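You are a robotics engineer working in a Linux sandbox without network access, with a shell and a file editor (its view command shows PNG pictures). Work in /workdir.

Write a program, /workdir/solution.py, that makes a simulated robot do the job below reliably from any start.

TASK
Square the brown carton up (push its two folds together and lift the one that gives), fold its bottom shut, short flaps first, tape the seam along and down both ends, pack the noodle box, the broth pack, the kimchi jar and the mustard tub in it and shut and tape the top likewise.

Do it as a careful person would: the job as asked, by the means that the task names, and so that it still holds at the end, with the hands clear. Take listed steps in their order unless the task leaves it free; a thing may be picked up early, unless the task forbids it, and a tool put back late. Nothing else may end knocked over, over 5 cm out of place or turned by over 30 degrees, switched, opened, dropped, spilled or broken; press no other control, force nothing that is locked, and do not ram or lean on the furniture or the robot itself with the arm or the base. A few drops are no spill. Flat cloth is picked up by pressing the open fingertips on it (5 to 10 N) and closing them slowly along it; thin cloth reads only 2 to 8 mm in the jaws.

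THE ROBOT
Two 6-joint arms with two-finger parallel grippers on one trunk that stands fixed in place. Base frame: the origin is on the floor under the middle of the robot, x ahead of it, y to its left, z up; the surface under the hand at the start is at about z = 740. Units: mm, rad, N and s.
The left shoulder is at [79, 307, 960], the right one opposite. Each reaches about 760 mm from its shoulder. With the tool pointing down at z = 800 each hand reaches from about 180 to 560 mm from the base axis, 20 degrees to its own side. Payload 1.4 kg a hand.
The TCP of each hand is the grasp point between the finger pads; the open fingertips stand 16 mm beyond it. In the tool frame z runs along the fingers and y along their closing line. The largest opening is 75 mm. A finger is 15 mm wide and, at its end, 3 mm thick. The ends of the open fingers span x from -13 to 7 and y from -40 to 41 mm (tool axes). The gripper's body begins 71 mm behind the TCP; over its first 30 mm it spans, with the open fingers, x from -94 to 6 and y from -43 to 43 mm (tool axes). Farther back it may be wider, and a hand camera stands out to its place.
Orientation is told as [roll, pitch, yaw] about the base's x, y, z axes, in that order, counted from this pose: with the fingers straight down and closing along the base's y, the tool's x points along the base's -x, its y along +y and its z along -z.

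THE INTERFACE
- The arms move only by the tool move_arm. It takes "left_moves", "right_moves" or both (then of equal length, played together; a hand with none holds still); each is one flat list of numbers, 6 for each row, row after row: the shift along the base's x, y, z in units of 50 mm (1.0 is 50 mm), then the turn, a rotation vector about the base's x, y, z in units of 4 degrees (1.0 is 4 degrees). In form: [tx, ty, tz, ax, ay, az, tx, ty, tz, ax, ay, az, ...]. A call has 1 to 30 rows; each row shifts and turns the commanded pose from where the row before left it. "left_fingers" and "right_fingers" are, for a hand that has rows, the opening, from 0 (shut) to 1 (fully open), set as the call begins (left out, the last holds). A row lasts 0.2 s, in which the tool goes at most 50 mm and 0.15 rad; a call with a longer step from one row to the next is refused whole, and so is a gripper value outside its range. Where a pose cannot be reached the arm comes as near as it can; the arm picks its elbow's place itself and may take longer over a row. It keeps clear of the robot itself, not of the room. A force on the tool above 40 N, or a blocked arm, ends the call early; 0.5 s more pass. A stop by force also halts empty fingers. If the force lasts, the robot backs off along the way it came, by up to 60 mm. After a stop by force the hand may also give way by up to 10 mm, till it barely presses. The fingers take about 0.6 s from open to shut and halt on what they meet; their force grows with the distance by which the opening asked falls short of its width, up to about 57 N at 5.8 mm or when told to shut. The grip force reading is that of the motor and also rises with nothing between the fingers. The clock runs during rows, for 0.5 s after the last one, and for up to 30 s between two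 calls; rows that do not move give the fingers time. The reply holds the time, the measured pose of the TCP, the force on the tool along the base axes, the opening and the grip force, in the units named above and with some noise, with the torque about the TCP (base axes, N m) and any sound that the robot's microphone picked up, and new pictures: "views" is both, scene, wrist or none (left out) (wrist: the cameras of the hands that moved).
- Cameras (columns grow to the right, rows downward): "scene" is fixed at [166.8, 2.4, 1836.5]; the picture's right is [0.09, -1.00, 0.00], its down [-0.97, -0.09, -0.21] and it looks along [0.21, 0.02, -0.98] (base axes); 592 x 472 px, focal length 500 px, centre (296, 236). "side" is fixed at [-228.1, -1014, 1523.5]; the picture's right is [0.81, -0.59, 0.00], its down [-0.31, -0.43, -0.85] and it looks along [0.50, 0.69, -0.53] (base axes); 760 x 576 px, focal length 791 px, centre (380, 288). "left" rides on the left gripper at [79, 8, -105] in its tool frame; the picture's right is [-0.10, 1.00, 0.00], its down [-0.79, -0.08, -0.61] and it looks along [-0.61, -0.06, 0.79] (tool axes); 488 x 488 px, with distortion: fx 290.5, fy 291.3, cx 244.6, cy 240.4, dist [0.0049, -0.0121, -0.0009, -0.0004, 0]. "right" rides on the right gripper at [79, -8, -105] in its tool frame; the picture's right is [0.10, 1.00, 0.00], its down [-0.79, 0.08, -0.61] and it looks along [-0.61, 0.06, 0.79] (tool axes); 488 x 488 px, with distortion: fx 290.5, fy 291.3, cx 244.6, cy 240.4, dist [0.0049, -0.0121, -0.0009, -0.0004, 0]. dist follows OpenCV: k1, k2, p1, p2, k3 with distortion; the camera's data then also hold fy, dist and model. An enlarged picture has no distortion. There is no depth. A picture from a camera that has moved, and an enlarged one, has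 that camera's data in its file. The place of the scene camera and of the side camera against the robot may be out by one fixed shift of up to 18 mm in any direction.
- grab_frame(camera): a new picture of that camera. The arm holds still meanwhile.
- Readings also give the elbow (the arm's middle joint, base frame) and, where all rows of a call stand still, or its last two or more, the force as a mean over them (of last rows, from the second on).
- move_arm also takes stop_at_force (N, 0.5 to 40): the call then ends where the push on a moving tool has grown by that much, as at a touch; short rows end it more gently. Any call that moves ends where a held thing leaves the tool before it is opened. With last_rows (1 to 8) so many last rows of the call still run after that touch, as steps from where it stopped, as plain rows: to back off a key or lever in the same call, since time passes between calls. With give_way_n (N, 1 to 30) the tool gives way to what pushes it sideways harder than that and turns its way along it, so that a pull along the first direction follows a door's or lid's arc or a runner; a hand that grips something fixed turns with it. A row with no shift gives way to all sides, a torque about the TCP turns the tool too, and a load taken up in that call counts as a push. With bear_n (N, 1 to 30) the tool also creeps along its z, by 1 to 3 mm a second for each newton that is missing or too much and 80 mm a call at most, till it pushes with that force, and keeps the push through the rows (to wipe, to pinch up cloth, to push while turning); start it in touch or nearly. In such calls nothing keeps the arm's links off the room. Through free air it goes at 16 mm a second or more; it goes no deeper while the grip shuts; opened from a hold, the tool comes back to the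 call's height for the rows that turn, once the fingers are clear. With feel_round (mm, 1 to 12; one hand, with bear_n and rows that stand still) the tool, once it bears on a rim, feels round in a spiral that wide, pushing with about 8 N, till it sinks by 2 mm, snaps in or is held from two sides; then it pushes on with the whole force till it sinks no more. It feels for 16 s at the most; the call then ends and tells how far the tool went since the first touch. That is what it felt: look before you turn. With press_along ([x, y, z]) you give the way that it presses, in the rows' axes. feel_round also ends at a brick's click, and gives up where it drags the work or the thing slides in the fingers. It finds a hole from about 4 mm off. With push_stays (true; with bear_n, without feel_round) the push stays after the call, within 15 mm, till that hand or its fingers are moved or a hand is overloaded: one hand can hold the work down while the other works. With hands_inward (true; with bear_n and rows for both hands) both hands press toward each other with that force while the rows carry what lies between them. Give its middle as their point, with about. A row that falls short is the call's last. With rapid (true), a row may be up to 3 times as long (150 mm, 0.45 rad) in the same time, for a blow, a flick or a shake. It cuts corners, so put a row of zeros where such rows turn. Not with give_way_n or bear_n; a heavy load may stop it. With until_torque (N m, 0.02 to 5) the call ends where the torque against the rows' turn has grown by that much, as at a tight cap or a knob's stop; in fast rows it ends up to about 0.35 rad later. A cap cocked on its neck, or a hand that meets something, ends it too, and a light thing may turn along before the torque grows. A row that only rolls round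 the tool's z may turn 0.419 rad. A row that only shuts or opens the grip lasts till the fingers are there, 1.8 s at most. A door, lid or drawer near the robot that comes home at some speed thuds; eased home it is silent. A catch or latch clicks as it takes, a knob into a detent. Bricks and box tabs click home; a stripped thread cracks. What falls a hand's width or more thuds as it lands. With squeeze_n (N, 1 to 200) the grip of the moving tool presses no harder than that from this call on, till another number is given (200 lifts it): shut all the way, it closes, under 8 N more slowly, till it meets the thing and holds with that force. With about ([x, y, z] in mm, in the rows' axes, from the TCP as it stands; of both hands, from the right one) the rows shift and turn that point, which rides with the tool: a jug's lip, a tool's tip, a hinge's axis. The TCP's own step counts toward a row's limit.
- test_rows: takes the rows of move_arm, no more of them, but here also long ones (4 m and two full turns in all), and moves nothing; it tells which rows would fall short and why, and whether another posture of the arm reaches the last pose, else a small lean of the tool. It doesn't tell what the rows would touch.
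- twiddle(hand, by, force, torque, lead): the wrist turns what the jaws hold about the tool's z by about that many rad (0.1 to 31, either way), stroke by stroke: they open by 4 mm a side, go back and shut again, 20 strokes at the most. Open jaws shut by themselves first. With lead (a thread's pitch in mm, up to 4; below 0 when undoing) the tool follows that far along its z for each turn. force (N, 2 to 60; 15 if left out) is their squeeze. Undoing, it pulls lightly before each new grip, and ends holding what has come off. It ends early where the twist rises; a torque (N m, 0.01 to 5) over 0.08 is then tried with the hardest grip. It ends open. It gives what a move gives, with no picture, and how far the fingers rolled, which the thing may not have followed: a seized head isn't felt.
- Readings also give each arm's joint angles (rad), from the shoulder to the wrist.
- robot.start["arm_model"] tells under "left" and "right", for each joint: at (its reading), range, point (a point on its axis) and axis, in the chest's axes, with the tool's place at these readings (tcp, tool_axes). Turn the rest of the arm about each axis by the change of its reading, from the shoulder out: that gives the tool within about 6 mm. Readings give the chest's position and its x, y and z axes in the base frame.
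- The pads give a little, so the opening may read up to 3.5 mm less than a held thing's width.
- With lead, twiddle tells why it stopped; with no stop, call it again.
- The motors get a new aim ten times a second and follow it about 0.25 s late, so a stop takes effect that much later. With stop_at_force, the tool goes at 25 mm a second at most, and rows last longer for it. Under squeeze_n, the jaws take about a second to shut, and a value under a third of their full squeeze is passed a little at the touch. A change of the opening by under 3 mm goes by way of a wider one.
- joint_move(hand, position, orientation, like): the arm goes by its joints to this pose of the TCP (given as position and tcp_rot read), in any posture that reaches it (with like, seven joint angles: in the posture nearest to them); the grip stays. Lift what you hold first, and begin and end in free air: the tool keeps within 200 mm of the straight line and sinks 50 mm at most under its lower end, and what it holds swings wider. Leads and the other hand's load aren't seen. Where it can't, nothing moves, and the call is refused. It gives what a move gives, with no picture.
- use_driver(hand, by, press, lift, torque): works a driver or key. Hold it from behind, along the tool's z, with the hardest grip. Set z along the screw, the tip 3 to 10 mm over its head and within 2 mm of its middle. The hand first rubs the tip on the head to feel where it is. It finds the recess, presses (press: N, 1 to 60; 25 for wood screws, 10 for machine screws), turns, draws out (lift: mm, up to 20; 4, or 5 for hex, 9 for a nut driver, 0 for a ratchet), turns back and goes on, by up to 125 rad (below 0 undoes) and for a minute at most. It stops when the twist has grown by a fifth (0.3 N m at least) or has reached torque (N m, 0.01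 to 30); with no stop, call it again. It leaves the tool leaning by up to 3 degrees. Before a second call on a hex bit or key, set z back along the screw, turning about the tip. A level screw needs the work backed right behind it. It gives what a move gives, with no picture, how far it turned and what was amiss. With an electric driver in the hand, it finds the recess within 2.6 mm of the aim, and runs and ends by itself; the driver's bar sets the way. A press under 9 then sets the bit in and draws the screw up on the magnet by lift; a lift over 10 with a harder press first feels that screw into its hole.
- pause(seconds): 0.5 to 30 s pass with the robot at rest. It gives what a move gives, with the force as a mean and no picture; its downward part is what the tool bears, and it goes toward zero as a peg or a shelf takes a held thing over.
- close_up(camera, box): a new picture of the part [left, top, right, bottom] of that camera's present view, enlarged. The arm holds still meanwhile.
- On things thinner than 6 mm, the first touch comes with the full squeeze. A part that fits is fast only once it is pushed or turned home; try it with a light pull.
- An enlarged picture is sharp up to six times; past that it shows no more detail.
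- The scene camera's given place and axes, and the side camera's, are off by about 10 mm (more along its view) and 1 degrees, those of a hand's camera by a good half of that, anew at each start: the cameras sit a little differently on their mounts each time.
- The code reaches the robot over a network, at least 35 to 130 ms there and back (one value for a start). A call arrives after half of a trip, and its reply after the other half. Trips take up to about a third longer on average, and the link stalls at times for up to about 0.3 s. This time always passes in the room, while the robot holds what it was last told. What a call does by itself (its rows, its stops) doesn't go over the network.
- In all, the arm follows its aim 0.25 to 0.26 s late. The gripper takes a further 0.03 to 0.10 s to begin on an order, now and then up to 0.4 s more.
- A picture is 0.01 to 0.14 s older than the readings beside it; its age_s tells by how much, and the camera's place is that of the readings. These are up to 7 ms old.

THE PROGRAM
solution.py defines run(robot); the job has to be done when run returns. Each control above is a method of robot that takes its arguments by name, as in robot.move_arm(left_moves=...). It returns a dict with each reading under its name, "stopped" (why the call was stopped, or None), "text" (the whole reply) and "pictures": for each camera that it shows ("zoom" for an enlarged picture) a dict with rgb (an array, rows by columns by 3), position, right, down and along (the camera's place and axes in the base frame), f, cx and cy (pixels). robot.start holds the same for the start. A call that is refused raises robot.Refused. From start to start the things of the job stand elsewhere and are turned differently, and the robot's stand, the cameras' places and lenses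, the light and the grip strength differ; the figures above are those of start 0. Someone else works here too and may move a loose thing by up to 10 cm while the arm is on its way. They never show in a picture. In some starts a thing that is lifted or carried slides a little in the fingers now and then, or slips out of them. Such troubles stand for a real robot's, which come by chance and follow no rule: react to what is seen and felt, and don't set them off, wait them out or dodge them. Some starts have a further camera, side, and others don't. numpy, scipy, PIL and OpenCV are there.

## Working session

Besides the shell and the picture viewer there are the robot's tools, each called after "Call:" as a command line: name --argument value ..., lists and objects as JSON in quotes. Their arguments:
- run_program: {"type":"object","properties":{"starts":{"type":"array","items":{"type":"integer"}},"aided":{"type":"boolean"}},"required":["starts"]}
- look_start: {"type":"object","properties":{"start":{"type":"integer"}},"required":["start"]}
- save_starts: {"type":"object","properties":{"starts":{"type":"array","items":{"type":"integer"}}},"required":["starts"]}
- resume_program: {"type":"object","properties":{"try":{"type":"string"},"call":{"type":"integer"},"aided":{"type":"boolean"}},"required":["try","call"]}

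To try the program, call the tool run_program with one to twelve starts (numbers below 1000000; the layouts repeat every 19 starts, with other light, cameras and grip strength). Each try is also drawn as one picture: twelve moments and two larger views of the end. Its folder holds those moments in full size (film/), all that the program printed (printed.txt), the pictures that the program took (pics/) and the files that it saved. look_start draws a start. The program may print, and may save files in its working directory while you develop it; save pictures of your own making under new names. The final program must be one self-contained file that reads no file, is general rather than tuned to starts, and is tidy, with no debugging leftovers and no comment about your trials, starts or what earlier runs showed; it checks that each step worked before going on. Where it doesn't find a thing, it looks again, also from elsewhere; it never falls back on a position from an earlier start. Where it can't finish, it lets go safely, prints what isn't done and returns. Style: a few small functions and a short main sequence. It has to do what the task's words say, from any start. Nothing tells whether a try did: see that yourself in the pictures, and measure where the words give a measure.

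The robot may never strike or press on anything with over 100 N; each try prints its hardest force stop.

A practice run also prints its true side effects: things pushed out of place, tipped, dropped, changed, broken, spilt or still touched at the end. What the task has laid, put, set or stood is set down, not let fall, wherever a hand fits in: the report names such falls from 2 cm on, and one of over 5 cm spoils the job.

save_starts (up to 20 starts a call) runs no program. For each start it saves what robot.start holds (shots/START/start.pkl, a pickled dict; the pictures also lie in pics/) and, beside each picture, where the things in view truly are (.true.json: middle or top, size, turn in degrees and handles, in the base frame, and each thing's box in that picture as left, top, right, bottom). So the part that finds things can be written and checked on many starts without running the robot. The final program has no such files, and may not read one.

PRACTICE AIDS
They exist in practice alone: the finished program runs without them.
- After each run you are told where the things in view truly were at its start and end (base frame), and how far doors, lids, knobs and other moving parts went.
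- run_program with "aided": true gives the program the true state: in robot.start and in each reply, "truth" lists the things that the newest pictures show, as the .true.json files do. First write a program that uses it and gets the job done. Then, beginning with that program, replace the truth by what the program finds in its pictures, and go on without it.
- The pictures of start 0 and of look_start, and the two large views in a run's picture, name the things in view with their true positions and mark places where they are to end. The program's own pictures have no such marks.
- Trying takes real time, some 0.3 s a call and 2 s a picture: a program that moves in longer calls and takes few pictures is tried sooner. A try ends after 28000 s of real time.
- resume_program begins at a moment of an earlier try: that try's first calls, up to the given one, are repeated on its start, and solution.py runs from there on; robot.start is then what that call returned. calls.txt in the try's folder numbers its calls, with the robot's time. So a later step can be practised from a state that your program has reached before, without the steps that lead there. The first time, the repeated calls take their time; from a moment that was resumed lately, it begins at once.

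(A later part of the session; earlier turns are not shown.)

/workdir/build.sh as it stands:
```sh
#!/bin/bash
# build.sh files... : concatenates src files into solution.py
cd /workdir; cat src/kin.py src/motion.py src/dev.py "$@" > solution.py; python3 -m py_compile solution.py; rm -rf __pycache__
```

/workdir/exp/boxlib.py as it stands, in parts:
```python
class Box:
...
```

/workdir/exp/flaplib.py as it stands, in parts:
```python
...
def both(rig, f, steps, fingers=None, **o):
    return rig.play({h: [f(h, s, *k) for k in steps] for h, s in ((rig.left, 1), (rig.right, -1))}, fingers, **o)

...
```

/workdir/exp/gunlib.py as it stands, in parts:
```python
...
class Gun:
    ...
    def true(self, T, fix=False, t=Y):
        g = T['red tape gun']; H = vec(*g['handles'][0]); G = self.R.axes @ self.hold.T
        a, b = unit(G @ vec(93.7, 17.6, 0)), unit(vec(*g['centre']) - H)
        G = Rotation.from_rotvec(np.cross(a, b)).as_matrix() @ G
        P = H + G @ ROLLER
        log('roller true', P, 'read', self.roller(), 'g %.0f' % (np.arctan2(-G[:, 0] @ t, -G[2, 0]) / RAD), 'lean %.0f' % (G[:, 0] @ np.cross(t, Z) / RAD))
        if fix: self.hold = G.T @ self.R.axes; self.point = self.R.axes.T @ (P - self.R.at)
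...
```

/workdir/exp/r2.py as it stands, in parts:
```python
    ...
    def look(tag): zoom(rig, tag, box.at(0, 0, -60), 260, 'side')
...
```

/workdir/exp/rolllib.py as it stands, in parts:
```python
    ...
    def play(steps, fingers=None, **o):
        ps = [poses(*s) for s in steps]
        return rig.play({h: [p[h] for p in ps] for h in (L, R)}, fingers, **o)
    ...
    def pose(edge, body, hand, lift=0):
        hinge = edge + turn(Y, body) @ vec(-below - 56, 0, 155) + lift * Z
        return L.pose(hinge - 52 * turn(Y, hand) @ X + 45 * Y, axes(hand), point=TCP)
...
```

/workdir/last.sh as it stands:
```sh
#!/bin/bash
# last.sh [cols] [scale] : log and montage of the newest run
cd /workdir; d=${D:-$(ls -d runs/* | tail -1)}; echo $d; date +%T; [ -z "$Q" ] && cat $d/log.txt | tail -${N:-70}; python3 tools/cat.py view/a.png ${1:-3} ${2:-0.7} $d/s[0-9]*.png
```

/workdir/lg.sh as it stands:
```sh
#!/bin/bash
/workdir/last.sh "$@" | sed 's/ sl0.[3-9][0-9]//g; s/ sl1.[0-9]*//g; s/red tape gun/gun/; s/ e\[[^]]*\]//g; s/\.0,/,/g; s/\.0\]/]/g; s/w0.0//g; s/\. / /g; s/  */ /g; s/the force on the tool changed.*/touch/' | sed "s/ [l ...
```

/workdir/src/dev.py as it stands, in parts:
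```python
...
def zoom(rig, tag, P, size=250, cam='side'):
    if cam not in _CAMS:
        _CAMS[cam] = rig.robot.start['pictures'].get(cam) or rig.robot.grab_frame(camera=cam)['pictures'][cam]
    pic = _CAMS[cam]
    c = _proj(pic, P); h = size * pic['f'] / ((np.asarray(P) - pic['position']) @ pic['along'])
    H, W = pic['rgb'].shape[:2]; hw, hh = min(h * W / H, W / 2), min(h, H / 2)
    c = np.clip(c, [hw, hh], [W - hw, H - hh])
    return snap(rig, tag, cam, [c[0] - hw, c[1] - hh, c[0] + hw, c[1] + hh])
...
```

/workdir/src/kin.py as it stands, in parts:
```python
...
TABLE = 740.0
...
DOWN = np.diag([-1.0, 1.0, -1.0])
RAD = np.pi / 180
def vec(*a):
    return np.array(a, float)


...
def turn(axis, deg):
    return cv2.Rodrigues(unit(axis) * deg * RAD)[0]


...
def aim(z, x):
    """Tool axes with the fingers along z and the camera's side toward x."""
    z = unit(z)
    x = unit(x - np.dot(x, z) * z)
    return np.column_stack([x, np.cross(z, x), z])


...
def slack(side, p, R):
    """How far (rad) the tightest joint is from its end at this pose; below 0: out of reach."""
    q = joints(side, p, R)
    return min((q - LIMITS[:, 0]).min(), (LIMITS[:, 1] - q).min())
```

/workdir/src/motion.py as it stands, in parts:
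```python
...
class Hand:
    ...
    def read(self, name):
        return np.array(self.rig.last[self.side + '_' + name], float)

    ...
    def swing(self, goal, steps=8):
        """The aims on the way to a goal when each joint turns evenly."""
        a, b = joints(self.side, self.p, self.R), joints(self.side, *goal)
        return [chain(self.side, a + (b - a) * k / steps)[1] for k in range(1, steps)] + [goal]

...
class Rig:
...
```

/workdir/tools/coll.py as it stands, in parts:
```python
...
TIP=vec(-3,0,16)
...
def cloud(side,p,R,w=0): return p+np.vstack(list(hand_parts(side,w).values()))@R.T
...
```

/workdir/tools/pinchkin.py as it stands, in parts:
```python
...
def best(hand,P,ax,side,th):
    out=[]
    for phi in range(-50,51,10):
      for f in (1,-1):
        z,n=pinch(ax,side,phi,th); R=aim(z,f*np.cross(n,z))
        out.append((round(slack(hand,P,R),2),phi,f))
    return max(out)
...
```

```bash
cd /workdir; W=200 ./lg.sh 4 0.6 | cut -c1-220 | tail -48
```

```text
runs/058_start6
00:38:20
 t227.6 l p[459 -83 963] er0.0 F[ 1 -1 -0.] w41.1 sl-0.12 
 ! left hand out of reach, approached as far as the arm can: row 6 (row 6: the arm can't take that pose from this posture; short by 8.0 mm and 0.0 rad)
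 t231.4 l p[ 384 249 1006] er1.6 F[1 0 0.] w41.1 
 t233.8 r p[ 317 -288 1218] er4.4 F[ 0 1 -6.] w21.8 sl0.12 
 t240.4 r p[ 470 -412 990] er3.2 F[-2 2 -5.] w21.8 
 t242.1 r p[ 492 -446 920] er3.0 F[-1 1 -4.] w21.8 
 t243.9 r p[ 492 -447 784] er3.0 F[ 0 1 -3.] w21.8 
 t245.3 r p[ 489 -449 766] er0.8 F[-2 0 -1.] w21.8 
 t246.9 r p[ 490 -447 767] er0.9 F[-0 -0 -0.] w59.9 
 t248.1 r p[ 492 -448 885] er0.6 F[ 1 -0 -1.] w59.9 
TRUTH tape rW=88 lW=88 bW=92 lB=92 rB=96 fB=90 bB=90 fT=2 brown carton [366, -188, 871] yaw-33.0 tilt90 gun [494, -402, 769] yaw54.0 tilt0
TRUTH tape rW=88 lW=88 bW=92 lB=92 rB=96 fB=90 fT=2 brown carton [366, -188, 871] yaw-33.0 tilt90 gun [494, -402, 769] yaw54.0 tilt0
 t254.7 l p[ 297 -8 1026] er0.0 F[ 1 -1 1.] | r p[ 527 -255 1006] er0.0 F[-1 -0 0.] sl0.01 
 ! right hand out of reach, approached as far as the arm can: row 28 (row 28: joint 4 at its end (1 is at the shoulder); short by 4.0 mm and 0.052 rad)
 t256.1 l p[284 -53 916] er0.4 F[0 0 1.] | r p[ 519 -213 910] er0.2 F[ 2 -0 -0.] 
 t257.9 l p[303 -65 916] er4.0 F[-4 3 -0.] | r p[ 502 -201 910] er4.3 F[ 3 -1 -0.] 
 t260.9 l p[372 25 914] er3.8 F[-1 4 0.] | r p[ 372 -222 915] er3.6 F[ 0 -5 -1.] 
mid [379.4 -99.5 902.6] span 231.3612860978849
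 t262.2 l p[374 44 914] er0.6 F[ 1 -1 0.] | r p[ 372 -242 915] er0.2 F[1 0 0.] 
 t263.4 l p[ 373 65 1028] er0.6 F[-0 -0 -1.] | r p[ 373 -260 1030] er0.2 F[-2 1 -1.] 
TRUTH back rW=88 lW=88 bW=92 lB=92 rB=95 fB=90 bB=90 fT=1 brown carton [306, -95, 871] yaw-94.0 tilt90
TRUTH tape rW=88 lW=88 bW=92 lB=92 rB=95 fB=90 bB=90 fT=1 brown carton [306, -95, 871] yaw-94.0 tilt90
TRUTH tape rW=88 lW=88 bW=92 lB=92 rB=95 fB=90 bB=90 fT=1 brown carton [306, -95, 871] yaw-94.0 tilt90
 t267.5 l p[375 77 972] er0.6 F[0 0 1.] w49.6 | r p[ 368 -273 974] er0.4 F[-1 0 2.] 
 t268.8 l p[374 47 885] er0.5 F[0 0 1.] w49.6 | r p[ 369 -244 887] er0.7 F[ 0 -0 -0.] 
 t270.6 l p[379 33 883] er6.3 F[-2 13 2.] w49.6 | r p[ 374 -228 884] er5.7 F[ 0 -12 3.] 
TRUTH grip rW=88 lW=88 bW=92 lB=92 rB=95 fB=90 bB=90 bT=3 brown carton [314, -90, 871] yaw-94.0 tilt90
 t273.6 l p[408 33 907] er5.6 F[-4 11 1.] w49.6 | r p[ 416 -229 911] er5.7 F[ 0 -9 -1.] 
TRUTH half rW=88 lW=88 bW=92 lB=92 rB=94 fB=90 bB=90 fT=-1 brown carton [343, -96, 920] yaw-90.0 tilt112
 t276.2 l p[432 39 862] er0.0 F[2 3 1.] w49.6 | r p[ 450 -225 873] er0.0 F[ 2 -4 1.] sl0.24 STOP stopped in row 10 (right hand): the force on the tool passed its limit at 40 N (the readings are from a
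TRUTH air rW=88 lW=88 bW=92 lB=91 rB=94 fB=90 bB=90 lT=1 rT=-1 bT=2 brown carton [355, -97, 871] yaw-85.0 tilt90
 t278.5 l p[441 34 840] er8.0 F[-2 22 13.] w49.6 | r p[ 456 -222 849] er1.8 F[ -1 -17 11.] w0.4 sl0.18 
 t280.3 l p[451 50 828] er1.0 F[ 2 -1 7.] w49.6 | r p[ 453 -244 833] er0.6 F[-2 3 3.] sl0.12 
TRUTH down rW=88 lW=88 bW=92 lB=91 rB=94 bB=90 lT=2 rT=-1 bT=2 brown carton [358, -97, 871] yaw-86.0 tilt90 gun [498, -408, 769] yaw57.0 tilt0
 t282.0 l p[431 84 944] er1.9 F[ 2 -0 1.] w49.6 | r p[ 426 -282 948] er0.2 F[ 1 -2 -0.] sl0.27 
TRUTH lying rW=88 lW=88 bW=92 lB=91 rB=94 fB=90 bB=90 lT=2 rT=-1 brown carton [358, -97, 871] yaw-86.0 tilt90 gun [498, -408, 769] yaw57.0 tilt0
(1038, 1824, 3)
```

View /workdir/view/a.png

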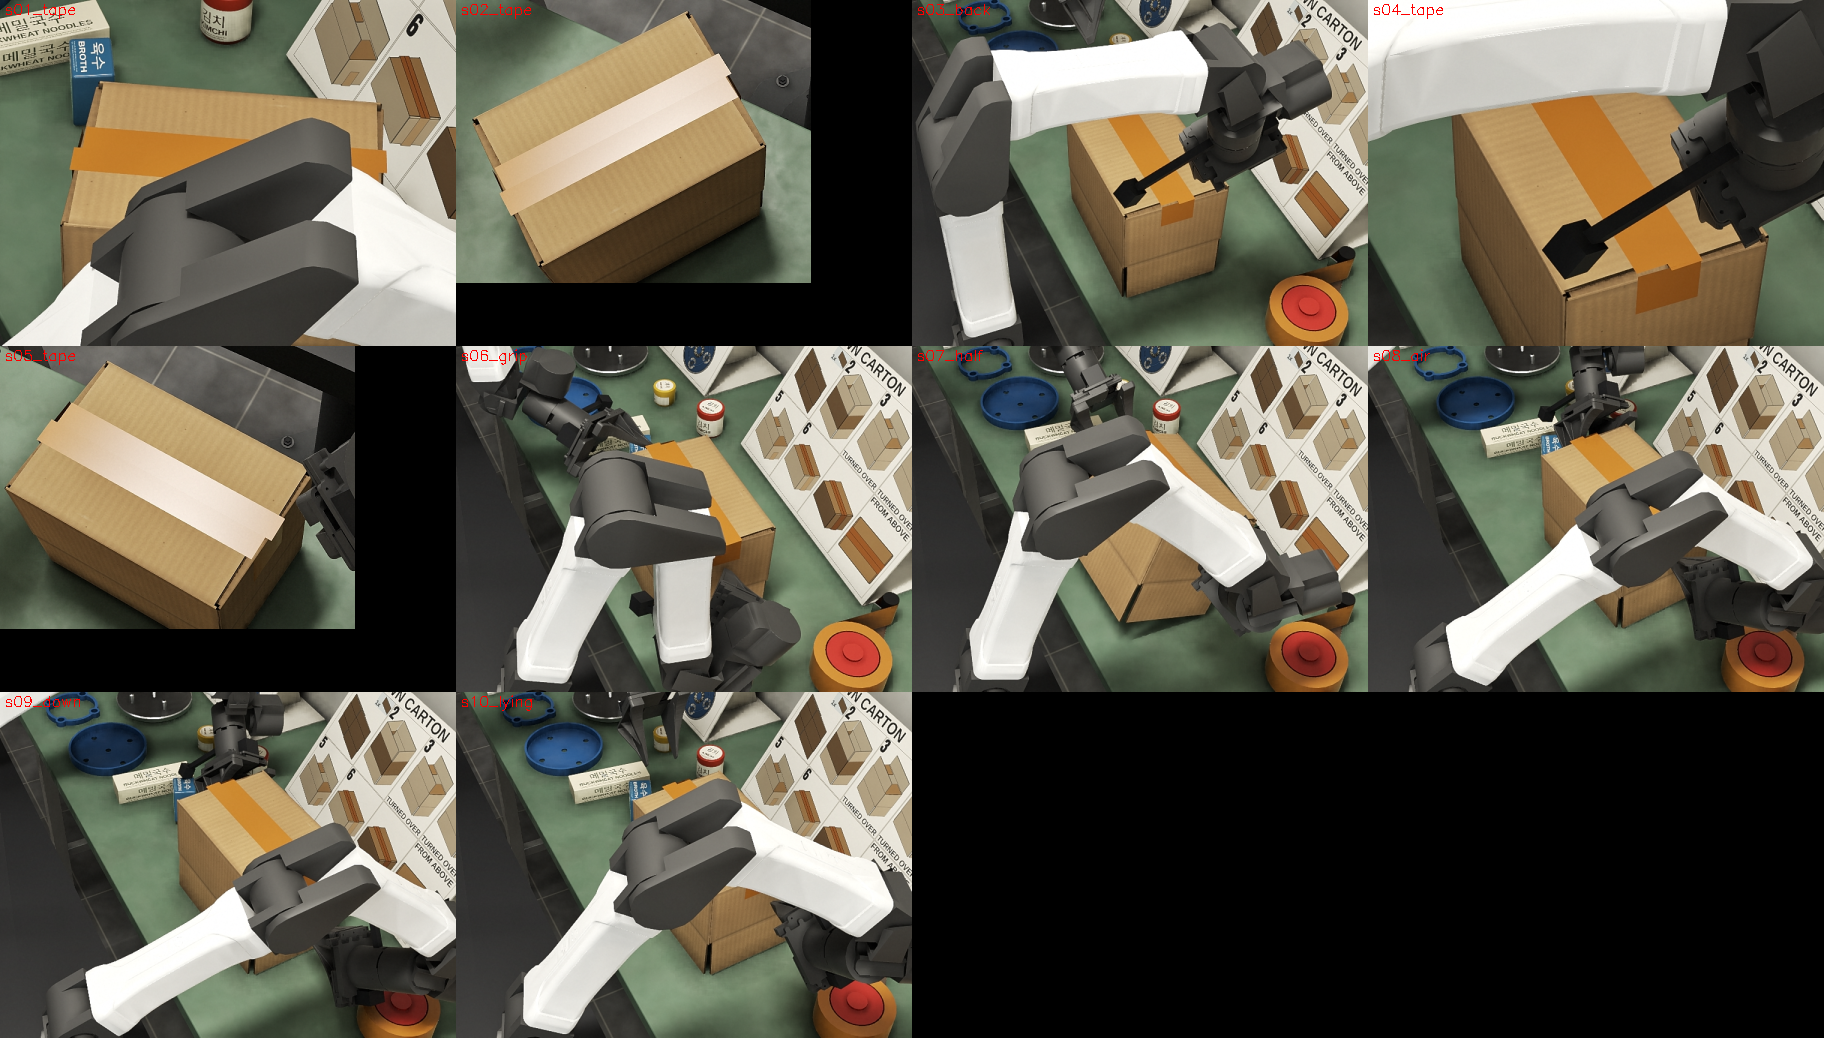

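```bash
cd /workdir; grep -n "263\.\|264\." runs/058_start6/calls.txt
cat > exp/fliplib.py <<'EOF'
def pivot_axes(s, theta, phi=36, spin=25):
    a = turn(Y, theta) @ X
    z = np.cos(phi * RAD) * a - s * np.sin(phi * RAD) * Y
    return turn(z, s * spin) @ aim(z, np.cross(Y, a))
def flip(rig, box, x1, force=5, look=None):
    x0, y = box.centre
    def at(h, s, x, z, theta, gap=0, push=force):
        return h.pose(vec(x, y + s * (116 + gap), TABLE + z), pivot_axes(s, theta), -s * push * Y)
    xa, xb = x0 - 25, x1 + 25
    rig.play({h: h.swing(at(h, s, xa, 250, 55, 40, 0)) for h, s in ((rig.left, 1), (rig.right, -1))}, {rig.left: 0, rig.right: 0})
    both(rig, at, [(xa, 92, 45, 20, 0)])
    both(rig, at, [(xa, 92, 45, 0, 0), (xa, 92, 45)], speed=40)
    if look: look('grip')
    both(rig, at, [(xa + 10, 125, 55)], speed=40)
    if look: look('125')
    both(rig, at, [(xa + 15, 145, 70)], speed=30)
    if look: look('145')
    both(rig, at, [(xb - 66, 165, 100)], speed=30)
    if look: look('165')
    both(rig, at, [(xb - 60, 145, 100), (xb - 30, 128, 100)], speed=30)
    if look: look('128')
    both(rig, at, [(xb, 99, 100)], speed=30)
    if look: look('down')
    both(rig, at, [(xb, 99, 100, 0, 0), (xb, 105, 100, 25, 0)], speed=50)
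    both(rig, at, [(xb, 250, 75, 50, 0)])
EOF
cat > tools/t.py <<'EOF'
import sys; sys.path.insert(0,'/workdir/tools')
from coll import *
exec(open('/workdir/exp/fliplib.py').read())
for side,s in (('left',1),('right',-1)):
  for S in ((370,-100),(430,-150)):
    for th in (35,45,60,80,100,115):
        R=pivot_axes(s,th); P=vec(S[0],S[1]+s*116,840); p=P-R@TIP
        c=cloud(side,p,R); far=c[np.linalg.norm(c-P,axis=1)>40]
        print(side,S,th,'sl %.2f'%slack(side,p,R),'wall %.0f'%((far[:,1]-P[1])*s).min(),'low %.0f'%(far[:,2].min()-P[2]))
EOF
python3 tools/t.py
```

```text
185:185 263.4 s move_arm
186:186 263.5 s close_up
187:187 263.6 s close_up
188:188 263.7 s close_up
left (370, -100) 35 sl 0.45 wall -17 low -33
left (370, -100) 45 sl 0.56 wall -17 low -14
left (370, -100) 60 sl 0.77 wall -17 low 12
left (370, -100) 80 sl 1.08 wall -17 low 23
left (370, -100) 100 sl 0.83 wall -17 low 20
left (370, -100) 115 sl 0.48 wall -17 low 10
left (430, -150) 35 sl 0.79 wall -17 low -33
left (430, -150) 45 sl 0.91 wall -17 low -14
left (430, -150) 60 sl 1.13 wall -17 low 12
left (430, -150) 80 sl 1.10 wall -17 low 23
left (430, -150) 100 sl 0.61 wall -17 low 20
left (430, -150) 115 sl -0.21 wall -17 low 10
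right (370, -100) 35 sl 0.18 wall -17 low -33
right (370, -100) 45 sl 0.34 wall -17 low -14
right (370, -100) 60 sl 0.60 wall -17 low 12
right (370, -100) 80 sl 0.90 wall -17 low 23
right (370, -100) 100 sl 0.50 wall -17 low 20
right (370, -100) 115 sl 0.19 wall -17 low 10
right (430, -150) 35 sl 0.47 wall -17 low -33
right (430, -150) 45 sl 0.63 wall -17 low -14
right (430, -150) 60 sl 0.83 wall -17 low 12
right (430, -150) 80 sl 0.73 wall -17 low 23
right (430, -150) 100 sl 0.24 wall -17 low 20
right (430, -150) 115 sl -0.16 wall -17 low 10
```

```bash
cd /workdir; sed -i 's/turn(z, s \* spin)/turn(z, -s * spin)/; s/(xa, 92, 45/(xa, 92, 55/g; s/125, 55)/125, 62)/; s/145, 70)/145, 75)/' exp/fliplib.py; python3 tools/t.py | awk 'NR%2==1' | head -12
cat > exp/r3.py <<'EOF'
def run(robot):
    rig = Rig(robot); L, R = rig.left, rig.right
    box = Box((383, -100), 90, 927)
    def look(tag): zoom(rig, tag, box.at(0, 0, -60), 260, 'scene')
    flip(rig, box, 400, 5, look)
    look('done')
EOF
./build.sh exp/gunlib.py exp/flaplib.py exp/boxlib.py exp/fliplib.py exp/r3.py
```

```text
left (370, -100) 35 sl 0.42 wall 11 low -20
left (370, -100) 60 sl 0.72 wall 11 low 17
left (370, -100) 100 sl 0.88 wall 11 low 5
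left (430, -150) 35 sl 0.76 wall 11 low -20
left (430, -150) 60 sl 1.07 wall 11 low 17
left (430, -150) 100 sl 0.70 wall 11 low 5
right (370, -100) 35 sl 0.26 wall 11 low -20
right (370, -100) 60 sl 0.64 wall 11 low 17
right (370, -100) 100 sl 0.52 wall 11 low 5
right (430, -150) 35 sl 0.57 wall 11 low -20
right (430, -150) 60 sl 0.80 wall 11 low 17
right (430, -150) 100 sl 0.25 wall 11 low 5
```

Call:
resume_program --try "058_start6" --call 186 --aided true

```text
start 6: the program ran to its end; ended at 282 s after 18 calls; force stops 0; side effects: none; picture: runs/059_start6/film.png
truly, at the start (base frame, mm): brown carton middle [396.0, -35.0, 742.0], turned -90.0 degrees; noodle box middle [411.0, 259.0, 757.0], turned -8.0 degrees; brown carton inside top [346.0, -35.0, 818.0], turned -90.0 degrees; broth pack middle [429.0, 158.0, 772.0], turned -113.0 degrees; kimchi jar middle [604.0, 205.0, 770.0], turned -64.0 degrees; mustard tub middle [568.0, 332.0, 760.0], turned -113.0 degrees; brown carton front bottom flap middle [302.0, -35.0, 742.0], turned to 0.0 degrees (shut 90.0, open 0.0); brown carton left bottom flap middle [306.0, 0.0, 748.0], turned to 0.0 degrees (shut 90.0, open 0.0); brown carton back bottom flap middle [301.0, -185.0, 751.0], turned to 0.0 degrees (shut 90.0, open 0.0); brown carton left wall middle [396.0, 0.0, 748.0], turned to 2.0 degrees (shut 90.0, open 0.0); brown carton right bottom flap middle [305.0, -220.0, 744.0], turned to -0.0 degrees (shut 90.0, open 0.0); brown carton back wall middle [395.0, -185.0, 751.0], turned to 178.0 degrees (shut 90.0, open 0.0); splash pan middle [375.0, 410.0, 749.0], turned -78.0 degrees; brown carton right wall middle [395.0, -221.0, 744.0], turned to 2.0 degrees (shut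 90.0, open 0.0); brown carton left top flap middle [486.0, -1.0, 748.0], turned to 0.0 degrees (shut 90.0, open 0.0); brown carton front top flap middle [490.0, -36.0, 742.0], turned to 0.0 degrees (shut 90.0, open 0.0)
truly, at the end (base frame, mm): brown carton middle [493.0, -98.0, 797.0], turned -89.0 degrees; noodle box middle [411.0, 259.0, 757.0], turned -8.0 degrees; brown carton inside top [416.0, -100.0, 748.0], turned -89.0 degrees; broth pack middle [432.0, 161.0, 772.0], turned -112.0 degrees; kimchi jar middle [604.0, 205.0, 770.0], turned -64.0 degrees; mustard tub middle [568.0, 332.0, 760.0], turned -113.0 degrees; brown carton right top flap middle [419.0, -215.0, 887.0], turned to -0.0 degrees (shut 90.0, open 0.0); brown carton left top flap middle [413.0, 9.0, 887.0], turned to 0.0 degrees (shut 90.0, open 0.0); brown carton right wall middle [419.0, -215.0, 797.0], turned to 87.5 degrees (shut 90.0, open 0.0); brown carton back top flap middle [340.0, -108.0, 891.0], turned to 0.3 degrees (shut 90.0, open 0.0); brown carton front top flap middle [492.0, -98.0, 891.0], turned to 0.7 degrees (shut 90.0, open 0.0); brown carton left wall middle [413.0, 9.0, 797.0], turned to 87.5 degrees (shut 90.0, open 0.0); red tape gun middle [494.0, -402.0, 769.0], turned 54.0 degrees; brown carton right bottom flap middle [416.0, -177.0, 747.0], turned to 91.4 degrees (shut 90.0, open 0.0); brown carton back wall middle [339.0, -108.0, 797.0], turned to 92.5 degrees (shut 90.0, open 0.0); brown carton left bottom flap middle [416.0, -29.0, 746.0], turned to 90.3 degrees (shut 90.0, open 0.0)
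truly, parts that move: brown carton front bottom flap turns from 90 (shut) to 0 (open) degrees: 0 at the start, 0 to 90.2 on the way, 90.2 at the end; brown carton left bottom flap turns from 90 (shut) to 0 (open) degrees: 0 at the start, 0 to 91.8 on the way, 90.3 at the end; brown carton back bottom flap turns from 90 (shut) to 0 (open) degrees: 0 at the start, 0 to 90.5 on the way, 90.3 at the end; brown carton left wall turns from 90 (shut) to 0 (open) degrees: 2 at the start, 2 to 87.5 on the way, 87.5 at the end; brown carton right bottom flap turns from 90 (shut) to 0 (open) degrees: -0 at the start, -0 to 96 on the way, 91.4 at the end; brown carton back wall turns from 90 (shut) to 0 (open) degrees: 178 at the start, 92.5 to 178 on the way, 92.5 at the end; brown carton right wall turns from 90 (shut) to 0 (open) degrees: 2 at the start, 2 to 87.5 on the way, 87.5 at the end; brown carton left top flap turns from 90 (shut) to 0 (open) degrees: 0 at the start, 0 to 0 on the way, 0 at the end
```

```bash
cd /workdir; W=200 ./lg.sh 4 0.6 | cut -c1-220 | tail -48
```

```text
runs/059_start6
00:42:07
 t265.7 l p[ 349 63 1001] er0.5 F[-1 -0 -0.] | r p[ 347 -267 999] er0.3 F[-0 -0 1.] 
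 t267.1 l p[350 46 844] er0.4 F[ 0 -1 1.] | r p[ 349 -247 845] er0.6 F[ 0 -0 1.] 
 t268.7 l p[348 24 844] er3.8 F[-1 7 0.] | r p[ 346 -227 843] er4.2 F[ 1 -7 -1.] 
TRUTH grip rW=88 lW=88 bW=92 lB=92 rB=95 fB=90 bB=90 fT=1 brown carton [306, -98, 871] yaw-93.0 tilt90
 t270.6 l p[360 24 877] er3.6 F[-2 5 0.] | r p[ 357 -227 876] er3.7 F[-1 -4 -1.] 
TRUTH 125 rW=88 lW=88 bW=92 lB=92 rB=95 fB=90 bB=90 fT=1 brown carton [331, -100, 911] yaw-92.0 tilt107
 t272.2 l p[368 24 899] er3.9 F[-1 6 0.] | r p[ 366 -227 896] er4.5 F[-1 -6 -0.] 
TRUTH 145 rW=88 lW=88 bW=92 lB=92 rB=94 fB=90 bB=90 fT=1 brown carton [353, -101, 937] yaw-91.0 tilt125
 t273.7 l p[360 24 921] er3.3 F[2 4 0.] | r p[ 357 -227 919] er3.8 F[-2 -5 -0.] 
TRUTH 165 rW=88 lW=88 bW=92 lB=91 rB=93 fB=90 bB=90 fT=1 brown carton [397, -102, 915] yaw-90.0 tilt148
 t276.4 l p[395 24 887] er2.7 F[-1 6 2.] | r p[ 392 -226 884] er3.7 F[-0 -6 1.] 
TRUTH 128 rW=88 lW=88 bW=92 lB=91 rB=92 fB=90 bB=90 fT=1 brown carton [432, -102, 896] yaw-91.0 tilt141
 t278.5 l p[426 24 857] er2.7 F[-3 6 -0.] | r p[ 423 -227 854] er3.6 F[-2 -6 0.] 
TRUTH down rW=88 lW=88 bW=92 lB=90 rB=92 fB=90 bB=90 fT=1 brown carton [477, -101, 861] yaw-91.0 tilt117
 t280.2 l p[428 50 860] er0.4 F[ 1 -0 0.] | r p[ 424 -252 861] er0.6 F[-2 1 0.] 
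 t281.6 l p[ 422 75 1004] er0.3 F[ 2 -1 -0.] | r p[ 418 -277 1001] er0.3 F[ 2 -1 1.] sl0.29 
TRUTH done rW=88 lW=88 bW=92 lB=90 rB=91 fT=1 brown carton [493, -98, 797] yaw-89.0 tilt90 gun [494, -402, 769] yaw54.0 tilt0
(566, 1420, 3)
```

View /workdir/view/a.png

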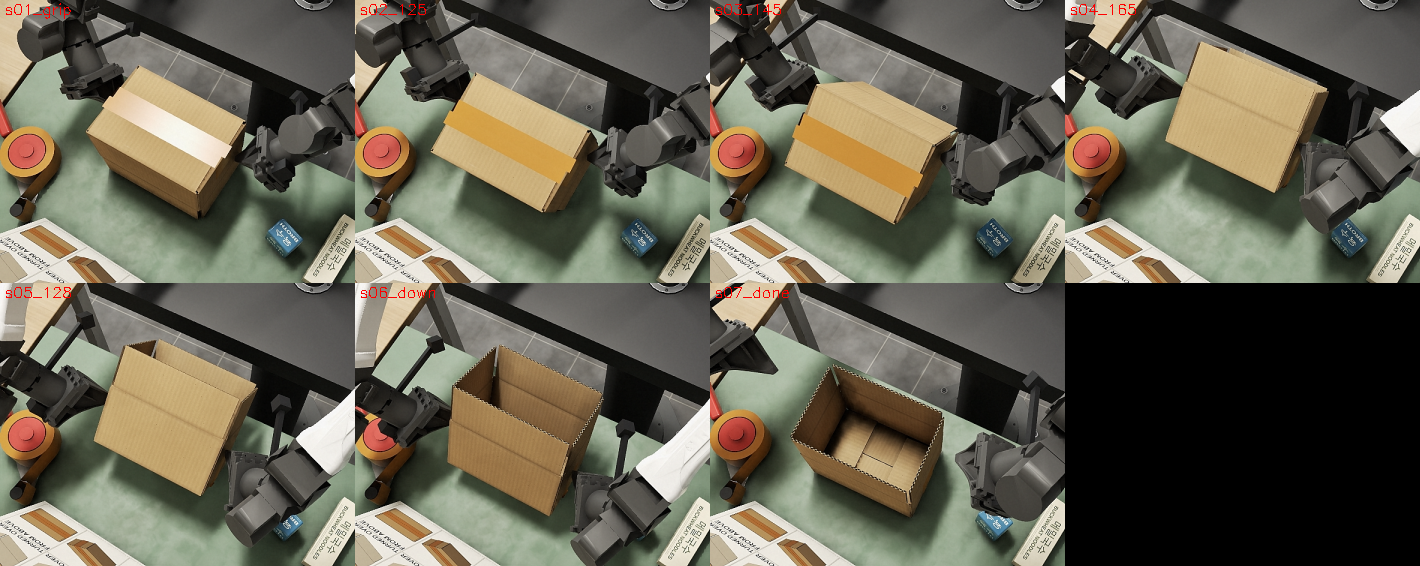

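```bash
cd /workdir
cat tools/layouts.py; cat > tools/t.py <<'EOF'
import sys; sys.path.insert(0,'/workdir/tools')
from coll import *
from layouts import layout
import json,glob
def things(n):
    T={}
    for f in glob.glob('/workdir/shots/%d/pics/*.true.json'%n):
        d=json.load(open(f)); d=d if isinstance(d,list) else d.get('things',d)
        for t in d: T[t['name']]=t
    return T
for n in range(19):
    T=things(n); row=[]
    for name in ('noodle box','broth pack','kimchi jar','mustard tub'):
        if name not in T: row.append(name[:3]+' ?'); continue
        t=T[name]; c=np.array(t['centre'],float); best={}
        yaws=[t['yaw'],t['yaw']+180] if name[0]=='n' else [t['yaw']+k for k in (0,90,180,270)] if name[0]=='b' else range(0,360,15)
        for side in ('left','right'):
            best[side]=99
            for lam in (0,10,20,30,40,50,60):
                for y in yaws:
                    d=turn(Z,y)@X
                    R=aim(-Z*np.cos(lam*RAD)+d*np.sin(lam*RAD),-d)
                    if min(slack(side,c+k*Z,R) for k in (10,50))>0.08: best[side]=min(best[side],lam)
        row.append('%s(%d,%d,%d) L%d R%d'%(name[:3],c[0],c[1],t['yaw'],best['left'],best['right']))
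    print(n,' | '.join(row))
T=things(6)
for k in ('noodle box','broth pack','kimchi jar','mustard tub'): print(T[k])
print(sorted({k for n in range(19) for k in things(n) if 'carton' not in k}))
for z in (780,820,860,900,950,1000):
    print(z,[max([r for r in range(300,600,5) if slack('right',vec(60+r,-300,z),R)>0.05]) for R in (DOWN,aim(-Z,-Y),aim((0.2,0,-1),-X),aim((0.4,0,-1),-X))])
EOF
python3 tools/t.py
```

```text
import json,glob,numpy as np
def layout(n):
    T={}
    for f in glob.glob(f'/workdir/shots/{n}/pics/*.true.json'):
        for t in json.load(open(f))['things']: T[t['name']]=t
    b=T['brown carton back wall']; ax=-np.array(b['axis']); ax[2]=0; ax/=np.linalg.norm(ax)
    side=np.array([-ax[1],ax[0],0]); c=np.array(b['pivot'])+185*side; c[2]=740
    return c,ax,side,T
0 noo(392,62,-1) L0 R0 | bro(307,-72,24) L0 R0 | kim(460,-22,-100) L0 R0 | mus(569,-18,170) L30 R30
1 noo(334,205,17) L0 R30 | bro(284,83,-2) L0 R0 | kim(368,99,83) L0 R0 | mus(506,127,123) L0 R40
2 noo(444,47,0) L0 R10 | bro(268,-35,-41) L0 R0 | kim(452,-50,-175) L0 R0 | mus(586,57,-150) L30 R40
3 noo(338,-7,1) L0 R0 | bro(545,107,-138) L0 R40 | kim(426,92,67) L0 R20 | mus(522,223,-3) L0 R60
4 noo(443,39,176) L0 R10 | bro(626,5,102) L50 R50 | kim(528,176,160) L0 R50 | mus(299,38,73) L0 R0
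5 noo(378,216,-6) L0 R99 | bro(317,135,-85) L0 R10 | kim(607,116,74) L30 R60 | mus(513,119,41) L0 R40
6 noo(411,259,-8) L0 R99 | bro(429,158,-113) L0 R30 | kim(604,205,-64) L20 R99 | mus(568,332,-113) L0 R99
7 noo(385,100,-2) L0 R10 | bro(310,-22,151) L0 R0 | kim(523,57,16) L0 R30 | mus(563,163,17) L0 R50
8 noo(541,230,-3) L10 R99 | bro(497,374,140) L0 R99 | kim(381,232,-80) L0 R40 | mus(249,254,129) L0 R30
9 noo(439,121,1) L0 R30 | bro(373,21,-75) L0 R0 | kim(485,-4,-62) L0 R0 | mus(613,77,56) L30 R50
10 noo(396,88,0) L0 R10 | bro(619,63,-35) L40 R50 | kim(408,-4,-122) L0 R0 | mus(546,166,133) L0 R50
11 noo(350,59,-86) L0 R0 | bro(442,-8,45) L0 R0 | kim(220,0,-58) L0 R0 | mus(428,169,-130) L0 R30
12 noo(423,11,-6) L0 R0 | bro(664,64,-131) L50 R60 | kim(407,102,-3) L0 R0 | mus(571,69,-36) L20 R40
13 noo(390,156,3) L0 R30 | bro(420,87,168) L0 R20 | kim(580,58,4) L30 R40 | mus(569,207,83) L0 R99
14 noo(388,185,-2) L0 R40 | bro(364,107,-45) L0 R0 | kim(534,184,-59) L0 R50 | mus(548,276,-20) L0 R99
15 noo(262,141,130) L0 R0 | bro(524,200,-65) L0 R60 | kim(439,129,57) L0 R30 | mus(421,262,-29) L0 R50
16 noo(423,191,87) L0 R40 | bro(367,9,45) L0 R0 | kim(210,10,156) L0 R0 | mus(519,44,-37) L0 R30
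17 noo(337,89,82) L0 R0 | bro(252,158,-115) L0 R0 | kim(449,85,-114) L0 R20 | mus(420,224,29) L0 R40
18 noo(278,154,15) L0 R10 | bro(210,42,109) L0 R0 | kim(428,83,166) L0 R0 | mus(452,171,-173) L0 R40
{'name': 'noodle box', 'centre': [411.0, 259.0, 757.0], 'size': [150.0, 48.0, 34.0], 'yaw': -8.0, 'tilt': 0, 'foot_top_z': [740.0, 774.0], 'box': [271, 98, 332, 232]}
{'name': 'broth pack', 'centre': [429.0, 158.0, 772.0], 'size': [56.0, 40.0, 64.0], 'yaw': -113.0, 'tilt': 0, 'foot_top_z': [740.0, 804.0], 'box': [182, 172, 239, 236]}
{'name': 'kimchi jar', 'centre': [604.0, 205.0, 770.0], 'size': [54.0, 54.0, 60.0], 'yaw': -64.0, 'tilt': 0, 'foot_top_z': [740.0, 800.0], 'box': [248, 268, 285, 319]}
{'name': 'mustard tub', 'centre': [568.0, 332.0, 760.0], 'size': [46.0, 46.0, 40.0], 'yaw': -113.0, 'tilt': 0, 'foot_top_z': [740.0, 780.0], 'box': [332, 251, 340, 282]}
['broth pack', 'cup washer foot', 'kimchi jar', 'mustard tub', 'noodle box', 'red tape gun', 'splash pan', 'tie ring']
780 [480, 525, 530, 575]
820 [475, 520, 525, 570]
860 [465, 510, 515, 560]
900 [445, 490, 500, 545]
950 [405, 445, 475, 525]
1000 [330, 370, 435, 495]
```

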